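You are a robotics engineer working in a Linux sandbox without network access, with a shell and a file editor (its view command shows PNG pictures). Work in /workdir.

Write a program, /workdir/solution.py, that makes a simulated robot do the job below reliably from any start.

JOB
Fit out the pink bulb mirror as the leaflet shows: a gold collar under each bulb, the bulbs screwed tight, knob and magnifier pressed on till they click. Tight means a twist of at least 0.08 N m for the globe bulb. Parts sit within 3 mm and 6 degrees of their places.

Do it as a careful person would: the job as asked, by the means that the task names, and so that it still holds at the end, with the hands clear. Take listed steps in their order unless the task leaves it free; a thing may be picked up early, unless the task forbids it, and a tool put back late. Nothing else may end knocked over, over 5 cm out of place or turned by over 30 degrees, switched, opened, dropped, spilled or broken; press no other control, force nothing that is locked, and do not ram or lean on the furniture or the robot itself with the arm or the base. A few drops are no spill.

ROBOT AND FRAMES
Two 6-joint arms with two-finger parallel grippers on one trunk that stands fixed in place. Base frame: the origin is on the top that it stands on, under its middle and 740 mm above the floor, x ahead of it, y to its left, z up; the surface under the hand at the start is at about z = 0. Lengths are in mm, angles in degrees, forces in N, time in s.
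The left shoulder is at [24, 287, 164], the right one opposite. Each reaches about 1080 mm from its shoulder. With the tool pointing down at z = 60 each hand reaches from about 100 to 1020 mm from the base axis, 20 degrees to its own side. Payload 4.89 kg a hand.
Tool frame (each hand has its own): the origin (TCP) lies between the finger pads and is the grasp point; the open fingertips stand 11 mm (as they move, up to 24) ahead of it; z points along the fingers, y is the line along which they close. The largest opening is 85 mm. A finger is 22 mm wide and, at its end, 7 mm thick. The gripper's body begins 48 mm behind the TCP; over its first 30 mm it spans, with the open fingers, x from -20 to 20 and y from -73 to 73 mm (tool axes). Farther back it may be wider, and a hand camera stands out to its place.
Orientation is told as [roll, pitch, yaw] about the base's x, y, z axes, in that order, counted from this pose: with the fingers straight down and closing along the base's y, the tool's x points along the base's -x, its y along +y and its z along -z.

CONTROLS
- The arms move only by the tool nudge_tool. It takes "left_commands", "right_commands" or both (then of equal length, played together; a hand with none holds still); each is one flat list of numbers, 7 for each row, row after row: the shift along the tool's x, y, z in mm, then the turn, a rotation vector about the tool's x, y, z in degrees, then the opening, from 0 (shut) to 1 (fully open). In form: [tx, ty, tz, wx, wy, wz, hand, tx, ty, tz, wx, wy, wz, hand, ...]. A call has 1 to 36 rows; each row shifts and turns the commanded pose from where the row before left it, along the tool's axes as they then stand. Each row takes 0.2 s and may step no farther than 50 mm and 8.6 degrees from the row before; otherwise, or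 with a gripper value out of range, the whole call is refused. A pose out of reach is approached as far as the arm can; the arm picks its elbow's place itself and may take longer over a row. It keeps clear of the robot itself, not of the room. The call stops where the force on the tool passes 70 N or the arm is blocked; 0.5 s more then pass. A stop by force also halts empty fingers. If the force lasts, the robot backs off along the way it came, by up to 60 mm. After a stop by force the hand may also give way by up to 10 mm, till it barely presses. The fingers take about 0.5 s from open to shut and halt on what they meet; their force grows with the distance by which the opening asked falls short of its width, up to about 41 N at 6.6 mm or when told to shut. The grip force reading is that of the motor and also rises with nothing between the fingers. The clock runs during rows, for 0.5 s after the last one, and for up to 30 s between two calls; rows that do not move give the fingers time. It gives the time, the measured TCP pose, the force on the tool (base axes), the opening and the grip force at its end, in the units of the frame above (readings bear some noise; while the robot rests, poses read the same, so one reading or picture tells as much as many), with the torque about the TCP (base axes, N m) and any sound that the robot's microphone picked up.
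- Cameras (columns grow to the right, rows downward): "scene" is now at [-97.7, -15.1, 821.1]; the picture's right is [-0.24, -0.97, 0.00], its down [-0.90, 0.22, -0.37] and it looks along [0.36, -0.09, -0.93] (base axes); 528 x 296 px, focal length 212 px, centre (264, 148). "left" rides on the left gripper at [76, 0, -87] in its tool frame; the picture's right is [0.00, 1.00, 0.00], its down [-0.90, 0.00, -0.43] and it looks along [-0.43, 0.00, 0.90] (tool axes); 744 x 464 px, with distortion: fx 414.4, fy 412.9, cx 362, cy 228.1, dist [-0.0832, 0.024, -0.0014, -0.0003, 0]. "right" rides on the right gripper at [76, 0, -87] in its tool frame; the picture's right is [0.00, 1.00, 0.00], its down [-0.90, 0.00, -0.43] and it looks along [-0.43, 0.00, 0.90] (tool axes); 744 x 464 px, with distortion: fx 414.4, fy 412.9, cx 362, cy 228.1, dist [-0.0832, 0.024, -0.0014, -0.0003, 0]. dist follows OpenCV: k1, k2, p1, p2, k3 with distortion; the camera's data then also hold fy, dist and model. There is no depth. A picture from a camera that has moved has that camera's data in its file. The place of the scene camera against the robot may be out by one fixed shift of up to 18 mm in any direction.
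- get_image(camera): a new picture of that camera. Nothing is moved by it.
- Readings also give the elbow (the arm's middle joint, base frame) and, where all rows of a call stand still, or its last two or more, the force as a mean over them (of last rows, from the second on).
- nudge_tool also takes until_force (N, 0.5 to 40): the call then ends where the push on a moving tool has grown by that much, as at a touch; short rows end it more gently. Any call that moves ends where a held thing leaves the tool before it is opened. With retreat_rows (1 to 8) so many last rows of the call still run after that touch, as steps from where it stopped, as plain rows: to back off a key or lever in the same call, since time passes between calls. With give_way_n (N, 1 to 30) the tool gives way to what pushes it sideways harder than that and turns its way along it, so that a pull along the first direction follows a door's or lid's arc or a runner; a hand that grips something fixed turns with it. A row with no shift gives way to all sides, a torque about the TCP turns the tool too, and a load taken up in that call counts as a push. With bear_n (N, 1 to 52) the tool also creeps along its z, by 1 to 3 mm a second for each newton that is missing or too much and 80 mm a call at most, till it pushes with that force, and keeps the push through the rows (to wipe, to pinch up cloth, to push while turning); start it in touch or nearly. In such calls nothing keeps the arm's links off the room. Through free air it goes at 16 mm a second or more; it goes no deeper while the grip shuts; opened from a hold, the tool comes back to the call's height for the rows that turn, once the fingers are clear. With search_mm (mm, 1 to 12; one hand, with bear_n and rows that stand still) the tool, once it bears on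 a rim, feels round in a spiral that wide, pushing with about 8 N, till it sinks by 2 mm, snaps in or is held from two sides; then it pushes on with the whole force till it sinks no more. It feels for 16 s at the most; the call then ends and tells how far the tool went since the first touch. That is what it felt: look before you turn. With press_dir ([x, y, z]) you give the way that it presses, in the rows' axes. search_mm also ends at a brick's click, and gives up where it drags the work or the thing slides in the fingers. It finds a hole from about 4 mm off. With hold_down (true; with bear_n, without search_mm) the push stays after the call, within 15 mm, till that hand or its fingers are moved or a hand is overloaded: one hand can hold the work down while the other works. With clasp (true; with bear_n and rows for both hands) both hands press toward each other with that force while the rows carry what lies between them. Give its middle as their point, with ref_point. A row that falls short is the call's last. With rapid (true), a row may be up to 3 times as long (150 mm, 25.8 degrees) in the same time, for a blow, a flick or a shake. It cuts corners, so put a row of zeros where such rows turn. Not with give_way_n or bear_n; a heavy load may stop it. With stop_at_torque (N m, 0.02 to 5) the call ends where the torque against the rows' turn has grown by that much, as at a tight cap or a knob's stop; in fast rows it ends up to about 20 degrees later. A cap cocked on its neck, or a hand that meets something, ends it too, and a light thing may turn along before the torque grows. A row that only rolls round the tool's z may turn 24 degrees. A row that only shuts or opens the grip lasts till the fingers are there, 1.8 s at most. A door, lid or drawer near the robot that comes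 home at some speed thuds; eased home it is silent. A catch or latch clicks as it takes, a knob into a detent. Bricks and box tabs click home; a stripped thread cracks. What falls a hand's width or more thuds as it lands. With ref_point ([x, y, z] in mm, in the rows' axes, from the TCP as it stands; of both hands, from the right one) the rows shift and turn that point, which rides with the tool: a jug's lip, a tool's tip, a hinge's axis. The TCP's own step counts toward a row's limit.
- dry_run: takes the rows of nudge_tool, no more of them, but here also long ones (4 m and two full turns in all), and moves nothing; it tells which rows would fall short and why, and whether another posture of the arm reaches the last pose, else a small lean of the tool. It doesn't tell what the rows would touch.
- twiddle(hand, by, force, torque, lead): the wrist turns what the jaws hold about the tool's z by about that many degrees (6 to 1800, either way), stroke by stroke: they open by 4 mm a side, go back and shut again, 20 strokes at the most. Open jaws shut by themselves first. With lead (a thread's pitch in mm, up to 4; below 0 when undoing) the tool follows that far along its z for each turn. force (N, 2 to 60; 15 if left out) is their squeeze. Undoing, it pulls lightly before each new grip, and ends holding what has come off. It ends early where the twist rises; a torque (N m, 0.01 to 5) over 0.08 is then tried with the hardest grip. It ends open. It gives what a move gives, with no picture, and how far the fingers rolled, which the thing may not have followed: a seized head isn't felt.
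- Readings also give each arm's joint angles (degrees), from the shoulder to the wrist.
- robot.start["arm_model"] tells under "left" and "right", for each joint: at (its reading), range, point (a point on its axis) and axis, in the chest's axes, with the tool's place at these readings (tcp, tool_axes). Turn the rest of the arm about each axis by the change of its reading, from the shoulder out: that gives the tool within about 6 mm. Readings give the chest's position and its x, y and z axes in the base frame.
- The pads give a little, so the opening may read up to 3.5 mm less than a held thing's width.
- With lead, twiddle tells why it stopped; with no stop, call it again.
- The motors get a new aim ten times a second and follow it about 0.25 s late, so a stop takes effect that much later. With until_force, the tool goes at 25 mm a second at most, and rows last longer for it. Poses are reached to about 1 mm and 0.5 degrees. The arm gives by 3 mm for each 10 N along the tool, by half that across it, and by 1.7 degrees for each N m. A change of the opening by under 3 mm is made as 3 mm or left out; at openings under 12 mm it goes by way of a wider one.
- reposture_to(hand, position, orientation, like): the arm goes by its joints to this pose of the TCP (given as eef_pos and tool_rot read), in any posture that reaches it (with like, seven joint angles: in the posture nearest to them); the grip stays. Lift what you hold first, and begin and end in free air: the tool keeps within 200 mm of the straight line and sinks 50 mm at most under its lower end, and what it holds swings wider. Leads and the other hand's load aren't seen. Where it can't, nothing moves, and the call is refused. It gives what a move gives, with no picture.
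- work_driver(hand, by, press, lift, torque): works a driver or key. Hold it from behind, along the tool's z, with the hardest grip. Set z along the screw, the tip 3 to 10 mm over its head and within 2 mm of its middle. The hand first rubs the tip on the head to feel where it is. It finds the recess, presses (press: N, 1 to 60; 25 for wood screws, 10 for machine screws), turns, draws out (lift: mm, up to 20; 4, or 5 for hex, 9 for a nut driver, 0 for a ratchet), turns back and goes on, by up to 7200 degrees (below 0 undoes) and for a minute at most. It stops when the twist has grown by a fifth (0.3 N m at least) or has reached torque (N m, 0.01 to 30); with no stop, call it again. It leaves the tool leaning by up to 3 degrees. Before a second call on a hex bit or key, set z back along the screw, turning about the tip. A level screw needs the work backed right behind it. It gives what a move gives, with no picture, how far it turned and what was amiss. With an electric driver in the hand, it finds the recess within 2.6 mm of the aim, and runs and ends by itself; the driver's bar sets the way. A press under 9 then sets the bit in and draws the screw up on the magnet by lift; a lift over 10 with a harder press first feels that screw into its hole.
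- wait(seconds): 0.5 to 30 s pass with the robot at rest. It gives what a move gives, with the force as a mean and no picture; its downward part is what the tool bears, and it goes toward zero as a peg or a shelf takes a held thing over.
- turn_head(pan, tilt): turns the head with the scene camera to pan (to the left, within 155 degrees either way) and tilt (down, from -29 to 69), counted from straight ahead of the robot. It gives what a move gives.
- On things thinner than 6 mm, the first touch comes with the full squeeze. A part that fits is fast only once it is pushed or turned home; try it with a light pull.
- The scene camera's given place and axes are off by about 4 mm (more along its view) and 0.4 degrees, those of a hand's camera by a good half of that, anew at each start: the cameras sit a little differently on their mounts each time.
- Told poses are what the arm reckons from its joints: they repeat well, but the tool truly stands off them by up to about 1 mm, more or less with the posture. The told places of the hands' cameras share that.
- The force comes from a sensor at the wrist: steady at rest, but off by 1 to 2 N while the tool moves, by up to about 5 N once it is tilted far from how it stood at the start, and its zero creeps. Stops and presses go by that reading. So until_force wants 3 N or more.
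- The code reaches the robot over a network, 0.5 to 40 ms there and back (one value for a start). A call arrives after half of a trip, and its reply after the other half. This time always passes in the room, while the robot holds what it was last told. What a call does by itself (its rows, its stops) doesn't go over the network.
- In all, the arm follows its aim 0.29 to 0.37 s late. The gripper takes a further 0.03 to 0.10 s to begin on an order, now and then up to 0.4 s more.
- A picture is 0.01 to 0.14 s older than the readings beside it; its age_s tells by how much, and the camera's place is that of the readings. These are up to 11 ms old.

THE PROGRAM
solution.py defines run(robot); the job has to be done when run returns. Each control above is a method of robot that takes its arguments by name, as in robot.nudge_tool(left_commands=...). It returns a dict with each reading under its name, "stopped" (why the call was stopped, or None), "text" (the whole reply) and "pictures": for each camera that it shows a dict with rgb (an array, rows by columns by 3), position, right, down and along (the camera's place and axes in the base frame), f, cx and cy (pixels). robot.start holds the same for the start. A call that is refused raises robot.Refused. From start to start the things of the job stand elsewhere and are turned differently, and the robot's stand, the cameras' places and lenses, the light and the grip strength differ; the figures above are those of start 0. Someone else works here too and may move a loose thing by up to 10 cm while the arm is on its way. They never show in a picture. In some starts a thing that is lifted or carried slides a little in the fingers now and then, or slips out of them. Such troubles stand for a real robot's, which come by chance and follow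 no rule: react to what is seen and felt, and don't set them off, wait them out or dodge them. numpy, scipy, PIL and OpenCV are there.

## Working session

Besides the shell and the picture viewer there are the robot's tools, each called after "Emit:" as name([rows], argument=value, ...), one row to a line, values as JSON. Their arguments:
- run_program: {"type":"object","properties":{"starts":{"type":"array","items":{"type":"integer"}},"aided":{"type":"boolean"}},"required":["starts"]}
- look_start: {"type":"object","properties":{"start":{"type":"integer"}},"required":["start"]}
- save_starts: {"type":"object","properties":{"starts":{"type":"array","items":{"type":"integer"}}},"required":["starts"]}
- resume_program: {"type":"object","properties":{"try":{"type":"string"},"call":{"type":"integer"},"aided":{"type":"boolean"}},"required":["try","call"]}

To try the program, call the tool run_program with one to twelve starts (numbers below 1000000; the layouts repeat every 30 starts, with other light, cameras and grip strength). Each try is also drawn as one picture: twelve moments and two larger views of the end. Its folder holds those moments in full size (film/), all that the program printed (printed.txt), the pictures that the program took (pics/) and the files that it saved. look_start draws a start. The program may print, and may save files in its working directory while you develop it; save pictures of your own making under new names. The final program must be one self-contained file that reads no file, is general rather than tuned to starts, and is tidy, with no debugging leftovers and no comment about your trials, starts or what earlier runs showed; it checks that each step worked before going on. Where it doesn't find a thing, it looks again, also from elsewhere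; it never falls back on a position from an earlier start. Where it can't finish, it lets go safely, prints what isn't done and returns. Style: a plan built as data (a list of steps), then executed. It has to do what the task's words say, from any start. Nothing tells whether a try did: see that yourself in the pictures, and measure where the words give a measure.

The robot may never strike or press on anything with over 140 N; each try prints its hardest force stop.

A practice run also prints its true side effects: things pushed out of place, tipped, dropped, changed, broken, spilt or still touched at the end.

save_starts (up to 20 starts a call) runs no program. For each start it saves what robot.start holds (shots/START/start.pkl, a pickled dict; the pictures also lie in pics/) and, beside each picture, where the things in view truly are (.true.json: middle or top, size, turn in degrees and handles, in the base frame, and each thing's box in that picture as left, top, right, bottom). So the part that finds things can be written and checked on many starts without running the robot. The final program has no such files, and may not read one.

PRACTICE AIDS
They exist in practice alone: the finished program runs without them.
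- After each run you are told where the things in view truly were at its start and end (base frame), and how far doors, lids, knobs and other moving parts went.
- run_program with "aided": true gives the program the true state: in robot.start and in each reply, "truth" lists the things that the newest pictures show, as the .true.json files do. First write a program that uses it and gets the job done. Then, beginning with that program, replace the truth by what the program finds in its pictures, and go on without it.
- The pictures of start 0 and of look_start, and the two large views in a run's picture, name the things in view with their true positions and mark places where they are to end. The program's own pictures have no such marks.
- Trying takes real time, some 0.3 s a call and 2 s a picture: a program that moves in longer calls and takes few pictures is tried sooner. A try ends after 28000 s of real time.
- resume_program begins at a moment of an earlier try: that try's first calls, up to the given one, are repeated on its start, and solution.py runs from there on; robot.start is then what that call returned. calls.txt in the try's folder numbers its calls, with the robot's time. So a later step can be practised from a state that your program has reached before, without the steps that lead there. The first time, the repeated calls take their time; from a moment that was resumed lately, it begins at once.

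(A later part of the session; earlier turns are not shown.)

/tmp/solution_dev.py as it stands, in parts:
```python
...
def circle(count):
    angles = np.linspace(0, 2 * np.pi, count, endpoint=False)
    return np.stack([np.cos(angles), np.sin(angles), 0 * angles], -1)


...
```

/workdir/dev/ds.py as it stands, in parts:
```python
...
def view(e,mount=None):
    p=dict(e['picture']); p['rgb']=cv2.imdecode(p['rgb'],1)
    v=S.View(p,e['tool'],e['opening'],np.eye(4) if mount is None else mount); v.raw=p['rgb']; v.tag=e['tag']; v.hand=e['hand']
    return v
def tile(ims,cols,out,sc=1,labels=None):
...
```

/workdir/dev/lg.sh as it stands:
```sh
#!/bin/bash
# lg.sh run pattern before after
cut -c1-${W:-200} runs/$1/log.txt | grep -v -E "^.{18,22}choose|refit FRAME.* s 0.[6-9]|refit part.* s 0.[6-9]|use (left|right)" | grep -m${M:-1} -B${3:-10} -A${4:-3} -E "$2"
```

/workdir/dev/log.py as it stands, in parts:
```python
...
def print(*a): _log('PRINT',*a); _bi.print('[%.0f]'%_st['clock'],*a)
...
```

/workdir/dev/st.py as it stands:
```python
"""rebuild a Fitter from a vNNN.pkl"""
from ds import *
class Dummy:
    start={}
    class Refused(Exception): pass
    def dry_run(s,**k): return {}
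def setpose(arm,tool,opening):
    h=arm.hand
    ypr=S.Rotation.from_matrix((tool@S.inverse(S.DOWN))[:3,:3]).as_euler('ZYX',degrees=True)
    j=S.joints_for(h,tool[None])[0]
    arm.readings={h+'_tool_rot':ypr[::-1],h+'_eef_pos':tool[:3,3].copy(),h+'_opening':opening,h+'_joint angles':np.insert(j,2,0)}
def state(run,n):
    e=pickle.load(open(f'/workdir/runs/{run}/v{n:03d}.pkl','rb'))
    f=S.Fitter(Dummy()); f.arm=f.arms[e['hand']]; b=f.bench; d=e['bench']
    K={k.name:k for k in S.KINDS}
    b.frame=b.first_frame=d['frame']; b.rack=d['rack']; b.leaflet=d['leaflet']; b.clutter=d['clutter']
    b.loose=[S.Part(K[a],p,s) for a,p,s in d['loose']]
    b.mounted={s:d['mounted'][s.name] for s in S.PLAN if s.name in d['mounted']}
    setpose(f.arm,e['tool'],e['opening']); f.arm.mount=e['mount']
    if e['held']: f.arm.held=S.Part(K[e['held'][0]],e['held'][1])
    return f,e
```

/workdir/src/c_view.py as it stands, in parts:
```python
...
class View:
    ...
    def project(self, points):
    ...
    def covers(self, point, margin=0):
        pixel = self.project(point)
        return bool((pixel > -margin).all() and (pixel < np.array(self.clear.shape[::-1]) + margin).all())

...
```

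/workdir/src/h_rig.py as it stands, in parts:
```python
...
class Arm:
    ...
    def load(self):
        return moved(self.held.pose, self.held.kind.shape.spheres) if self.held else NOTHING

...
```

```bash
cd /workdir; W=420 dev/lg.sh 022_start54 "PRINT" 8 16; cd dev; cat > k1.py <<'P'
from st import *
run='022_start54'; ims=[];lab=[]
for n in range(36,140):
    e=pickle.load(open(f'/workdir/runs/{run}/v{n:03d}.pkl','rb')); v=view(e,e['mount'])
    p=np.array([555,505,10.])
    if v.covers(p,-10):
        t=[t for t in e['truth'] if t['name']=='dimmer knob']
        if len(ims)<12:
            c=v.project(p).astype(int); ims.append(cv2.copyMakeBorder(v.raw,60,60,60,60,0)[c[1]:c[1]+120,c[0]:c[0]+120]); lab.append(n)
            print(n,e['hand'],v.eye.round(),t and {k:t[0][k] for k in t[0] if k in('centre','tilt','size')})
tile(ims,6,'/workdir/view/a.png',2.2,lab)
P
OMP_NUM_THREADS=1 python3 k1.py
```

```text
[ 176  294.9 p38] inspect knob@[544. 396.  17.]/0.84
[ 182  303.5 p40]  -> inspect knob@[544. 396.  17.]/0.80 err [ 0.8  0.3 -0.3] tilt 0/0 cpu 0.8
[ 182  303.5 p40] take knob@[544. 396.  17.]/0.80 (by_the_rim 7 4)
[ 187  309.9 p41]    nudge_tool left {'until_force': 10} [544.3, 396.1, 56.3] F [-1.2, -0.4, 0.2] op 42.0  
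[ 188  314.0 p41]    nudge_tool left {'until_force': 5} [544.2, 396.3, 26.2] F [-0.8, -0.2, 0.3] op 42.0  
[ 190  316.6 p41]  -> take  op 27.6 axis [  0.   0. -10.] cpu 0.4
[ 190  316.6 p41] set_on knob
[ 192  319.4 p41]    nudge_tool left {} [466.1, 264.1, 198.7] F [-0.6, -0.5, -0.1] op 0.0 stopped in row 9 (left hand): the held thing left  {'heard': 'thud'}
[ 192  319.4 p41] PRINT knob: the left hand ended 340 mm off its way (stopped in row 9 (left hand): the held thing left the tool; the commanded pose is now the measured one)
[ 192  319.4 p41] back_off
[ 193  320.9 p41] survey
[ 215  351.4 p48]  -> survey  (magnifier@[300. 275.  12.]/0.94 bulb@[ 362. -138.   22.]/0.91 bulb@[ 547. -240.   23.]/0.90 bulb@[ 281. -306.   22.]/0.86 bulb@[ 158. -321.   21.]/0.81 bulb@[ 490. -335.   24.]/0.78) rack [ 355.3 -219.5    0. ] leaflet [526.6  25.    0. ] cpu 10.0
[ 215  351.4 p48] survey
[ 228  376.6 p52]    dry row 19, 20 (row 19: the arm would meet the other arm; short by 15.0 mm and 7.0 degrees; no clear posture reaches the last pose from here; it does with the tool turned by 
[ 232  381.8 p53]    dry row 17, 18, 19, 20, 21, 22, 23, 24, 25, 26, 27, 28, 29, 30 (row 17: the arm would meet the other arm; short by 7.0 mm and 7.0 degrees; no clear posture reaches the last p
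[ 233  381.8 p53]    dry row 18, 19, 20, 21, 22, 23, 24, 25, 26, 27, 28, 29, 30, 31, 32 (row 18: the arm would meet the other arm; short by 3.0 mm and 3.0 degrees; another posture of the arm reac
[ 240  394.8 p55]  -> survey  (magnifier@[300. 275.  12.]/0.93 bulb@[ 280. -306.   22.]/0.86 bulb@[ 158. -321.   21.]/0.84 bulb@[ 489. -335.   23.]/0.83 bulb@[ 547. -239.   23.]/0.81 bulb@[ 362. -138.   23.]/0.81 magnifier@[440. 559.  12.]/0.57 bulb@[542.  -3.  26.]/0.46) rack [ 355.2 -219.4    0. ] leaflet [526.6  25.    0. ] cpu 11.2
[ 244  425.1 p55] calibrate
[ 262  448.6 p61]  -> calibrate  [ 0.6 -4.2  0.1] [ 0.3  0.  -0. ] cpu 1.9
[ 262  448.6 p61] survey
[ 283  477.8 p68]  -> survey  (bulb@[ 280. -307.   21.]/0.91 bulb@[ 547. -240.   21.]/0.85 bulb@[ 362. -138.   22.]/0.82 magnifier@[301. 275.  12.]/0.79 bulb@[ 490. -336.   23.]/0.76 bulb@[ 158. -321.   21.]/0.75 magnifier@[440. 559.  12.]/0.57 bulb@[542.  -3.  26.]/0.46) rack [ 355.3 -219.4    0. ] leaflet [526.6  25.    0. ] cpu 8.4
[ 287  502.3 p68] survey
[ 308  528.5 p75]  -> survey  (bulb@[ 362. -138.   23.]/0.90 bulb@[ 547. -239.   22.]/0.87 magnifier@[300. 274.  12.]/0.85 bulb@[ 281. -306.   22.]/0.84 bulb@[ 158. -321.   22.]/0.80 bulb@[ 490. -336.   22.]/0.77 bulb@[689. 216.  21.]/0.50 magnifier@[441. 558.  12.]/0.43 bulb@[542.  -3.  26.]/0.46) rack [ 355.3 -219.7    0. ] leaflet [526.6  25.    0. ] cpu 10.6
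[ 312  555.4 p75] survey
[ 333  581.8 p82]  -> survey  (bulb@[ 547. -240.   23.]/0.90 bulb@[ 363. -138.   22.]/0.89 magnifier@[301. 275.  12.]/0.85 bulb@[ 281. -306.   21.]/0.85 bulb@[ 158. -321.   21.]/0.84 bulb@[ 490. -336.   22.]/0.83 magnifier@[441. 559.  12.]/0.44 bulb@[689. 216.  21.]/0.50 bulb@[542.  -3.  26.]/0.46) rack [ 355.5 -219.5    0. ] leaflet [526.6  25.    0. ] cpu 11.5
39 left [470. 477. 238.] {'centre': [543.0, 396.0, 10.0], 'size': [28.0, 28.0, 19.0], 'tilt': 0}
40 left [608. 456. 194.] {'centre': [543.0, 396.0, 10.0], 'size': [28.0, 28.0, 19.0], 'tilt': 0}
44 left [541. 299. 448.] {'centre': [555.0, 505.0, 10.0], 'size': [28.0, 28.0, 19.0], 'tilt': 180}
65 right [402. 185. 342.] {'centre': [555.0, 505.0, 10.0], 'size': [28.0, 28.0, 19.0], 'tilt': 180}
66 right [329. 394. 449.] {'centre': [555.0, 505.0, 10.0], 'size': [28.0, 28.0, 19.0], 'tilt': 180}
71 left [538. 299. 448.] {'centre': [555.0, 505.0, 10.0], 'size': [28.0, 28.0, 19.0], 'tilt': 180}
79 right [541. 304. 449.] {'centre': [555.0, 505.0, 10.0], 'size': [28.0, 28.0, 19.0], 'tilt': 180}
80 right [258. 305. 448.] {'centre': [555.0, 505.0, 10.0], 'size': [28.0, 28.0, 19.0], 'tilt': 180}
93 right [403. 186. 342.] {'centre': [555.0, 505.0, 10.0], 'size': [28.0, 28.0, 19.0], 'tilt': 180}
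94 right [329. 394. 450.] {'centre': [555.0, 505.0, 10.0], 'size': [28.0, 28.0, 19.0], 'tilt': 180}
99 left [538. 300. 447.] {'centre': [555.0, 505.0, 10.0], 'size': [28.0, 28.0, 19.0], 'tilt': 180}
107 right [542. 305. 449.] {'centre': [555.0, 505.0, 10.0], 'size': [28.0, 28.0, 19.0], 'tilt': 180}
```

View /workdir/view/a.png

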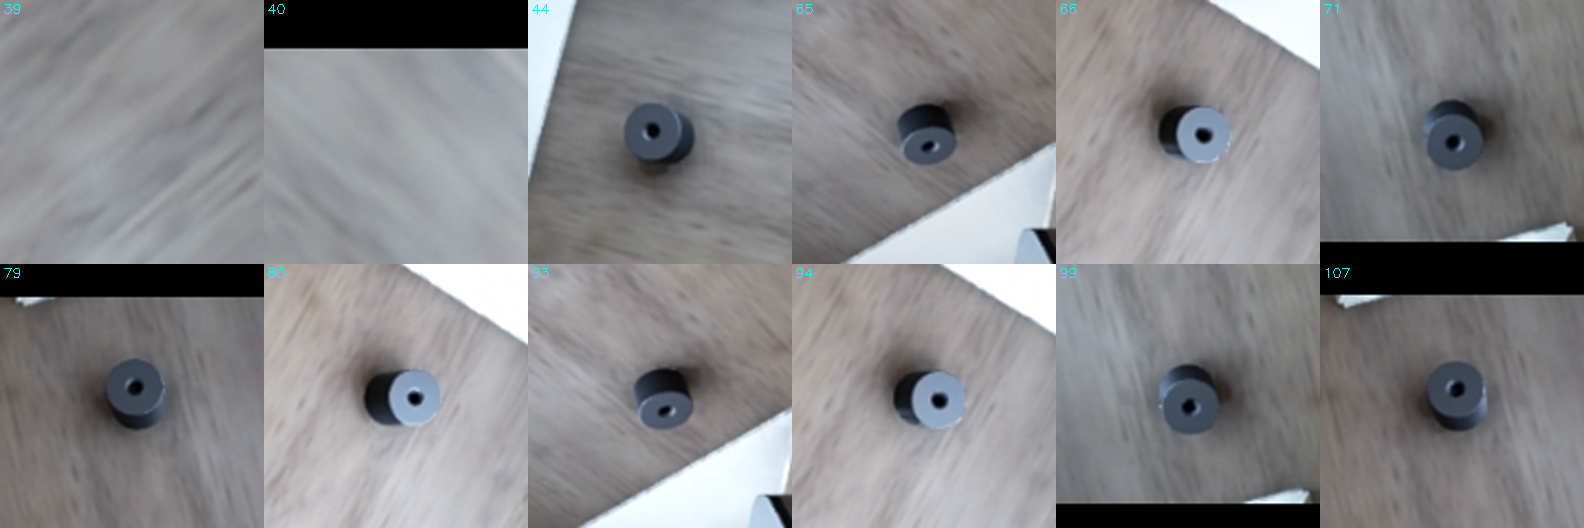

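```bash
cd /workdir/dev; cat > k2.py <<'P'
from st import *
run='022_start54'; ims=[]
for n in (44,66):
    e=pickle.load(open(f'/workdir/runs/{run}/v{n:03d}.pkl','rb')); v=view(e,e['mount']); im=v.raw.copy()
    for x in range(300,800,100):
        for y in range(200,800,100):
            p=np.array([x,y,0.])
            if v.covers(p): c=v.project(p).astype(int); cv2.circle(im,tuple(c),2,(255,0,0),-1); cv2.putText(im,f'{x},{y}',tuple(c+3),0,0.35,(255,0,0),1)
    ims.append(im); print([(t['name'],t['centre']) for t in e['truth'] if t['centre'][1]>400])
tile(ims,2,'/workdir/view/a.png',1)
f,e=state(run,41); a=f.arm
P
OMP_NUM_THREADS=1 python3 k2.py
```

```text
[('dimmer knob', [555.0, 505.0, 10.0]), ('grommet cover', [417.0, 475.0, 7.0]), ('cable grommet', [437.0, 555.0, 10.0])]
[('dimmer knob', [555.0, 505.0, 10.0]), ('nylon roller', [352.0, 440.0, 4.0]), ('brass cam lock', [292.0, 440.0, 5.0]), ('grommet cover', [417.0, 475.0, 7.0])]
```

View /workdir/view/a.png

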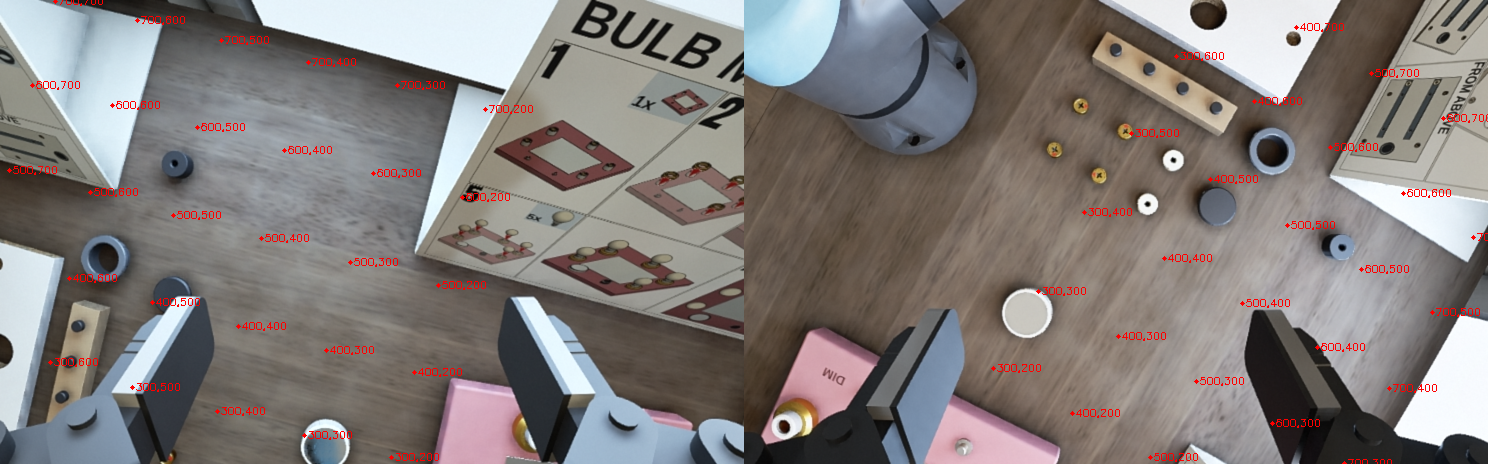

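```bash
cd /workdir; cp -r src keep/src_022; wc -l src/*.py; cat build.sh
```

```text
  172 src/a_geo.py
  130 src/b_arm.py
  153 src/c_view.py
  186 src/e_shape.py
   83 src/f_kit.py
  127 src/g_find.py
  234 src/h_rig.py
  142 src/i_bench.py
  485 src/j_job.py
 1712 total
#!/bin/bash
# ./build.sh [-o out] [extra files]: concatenate src/* (+ extras) into solution.py
cd /workdir
out=solution.py
if [ "$1" = "-o" ]; then out=$2; shift 2; fi
python3 - "$out" src/*.py "$@" <<'P'
import sys
open(sys.argv[1],'w').write("\n\n\n".join(open(f).read().strip("\n") for f in sys.argv[2:])+"\n")
P
python3 -m py_compile $out && wc -l $out
```

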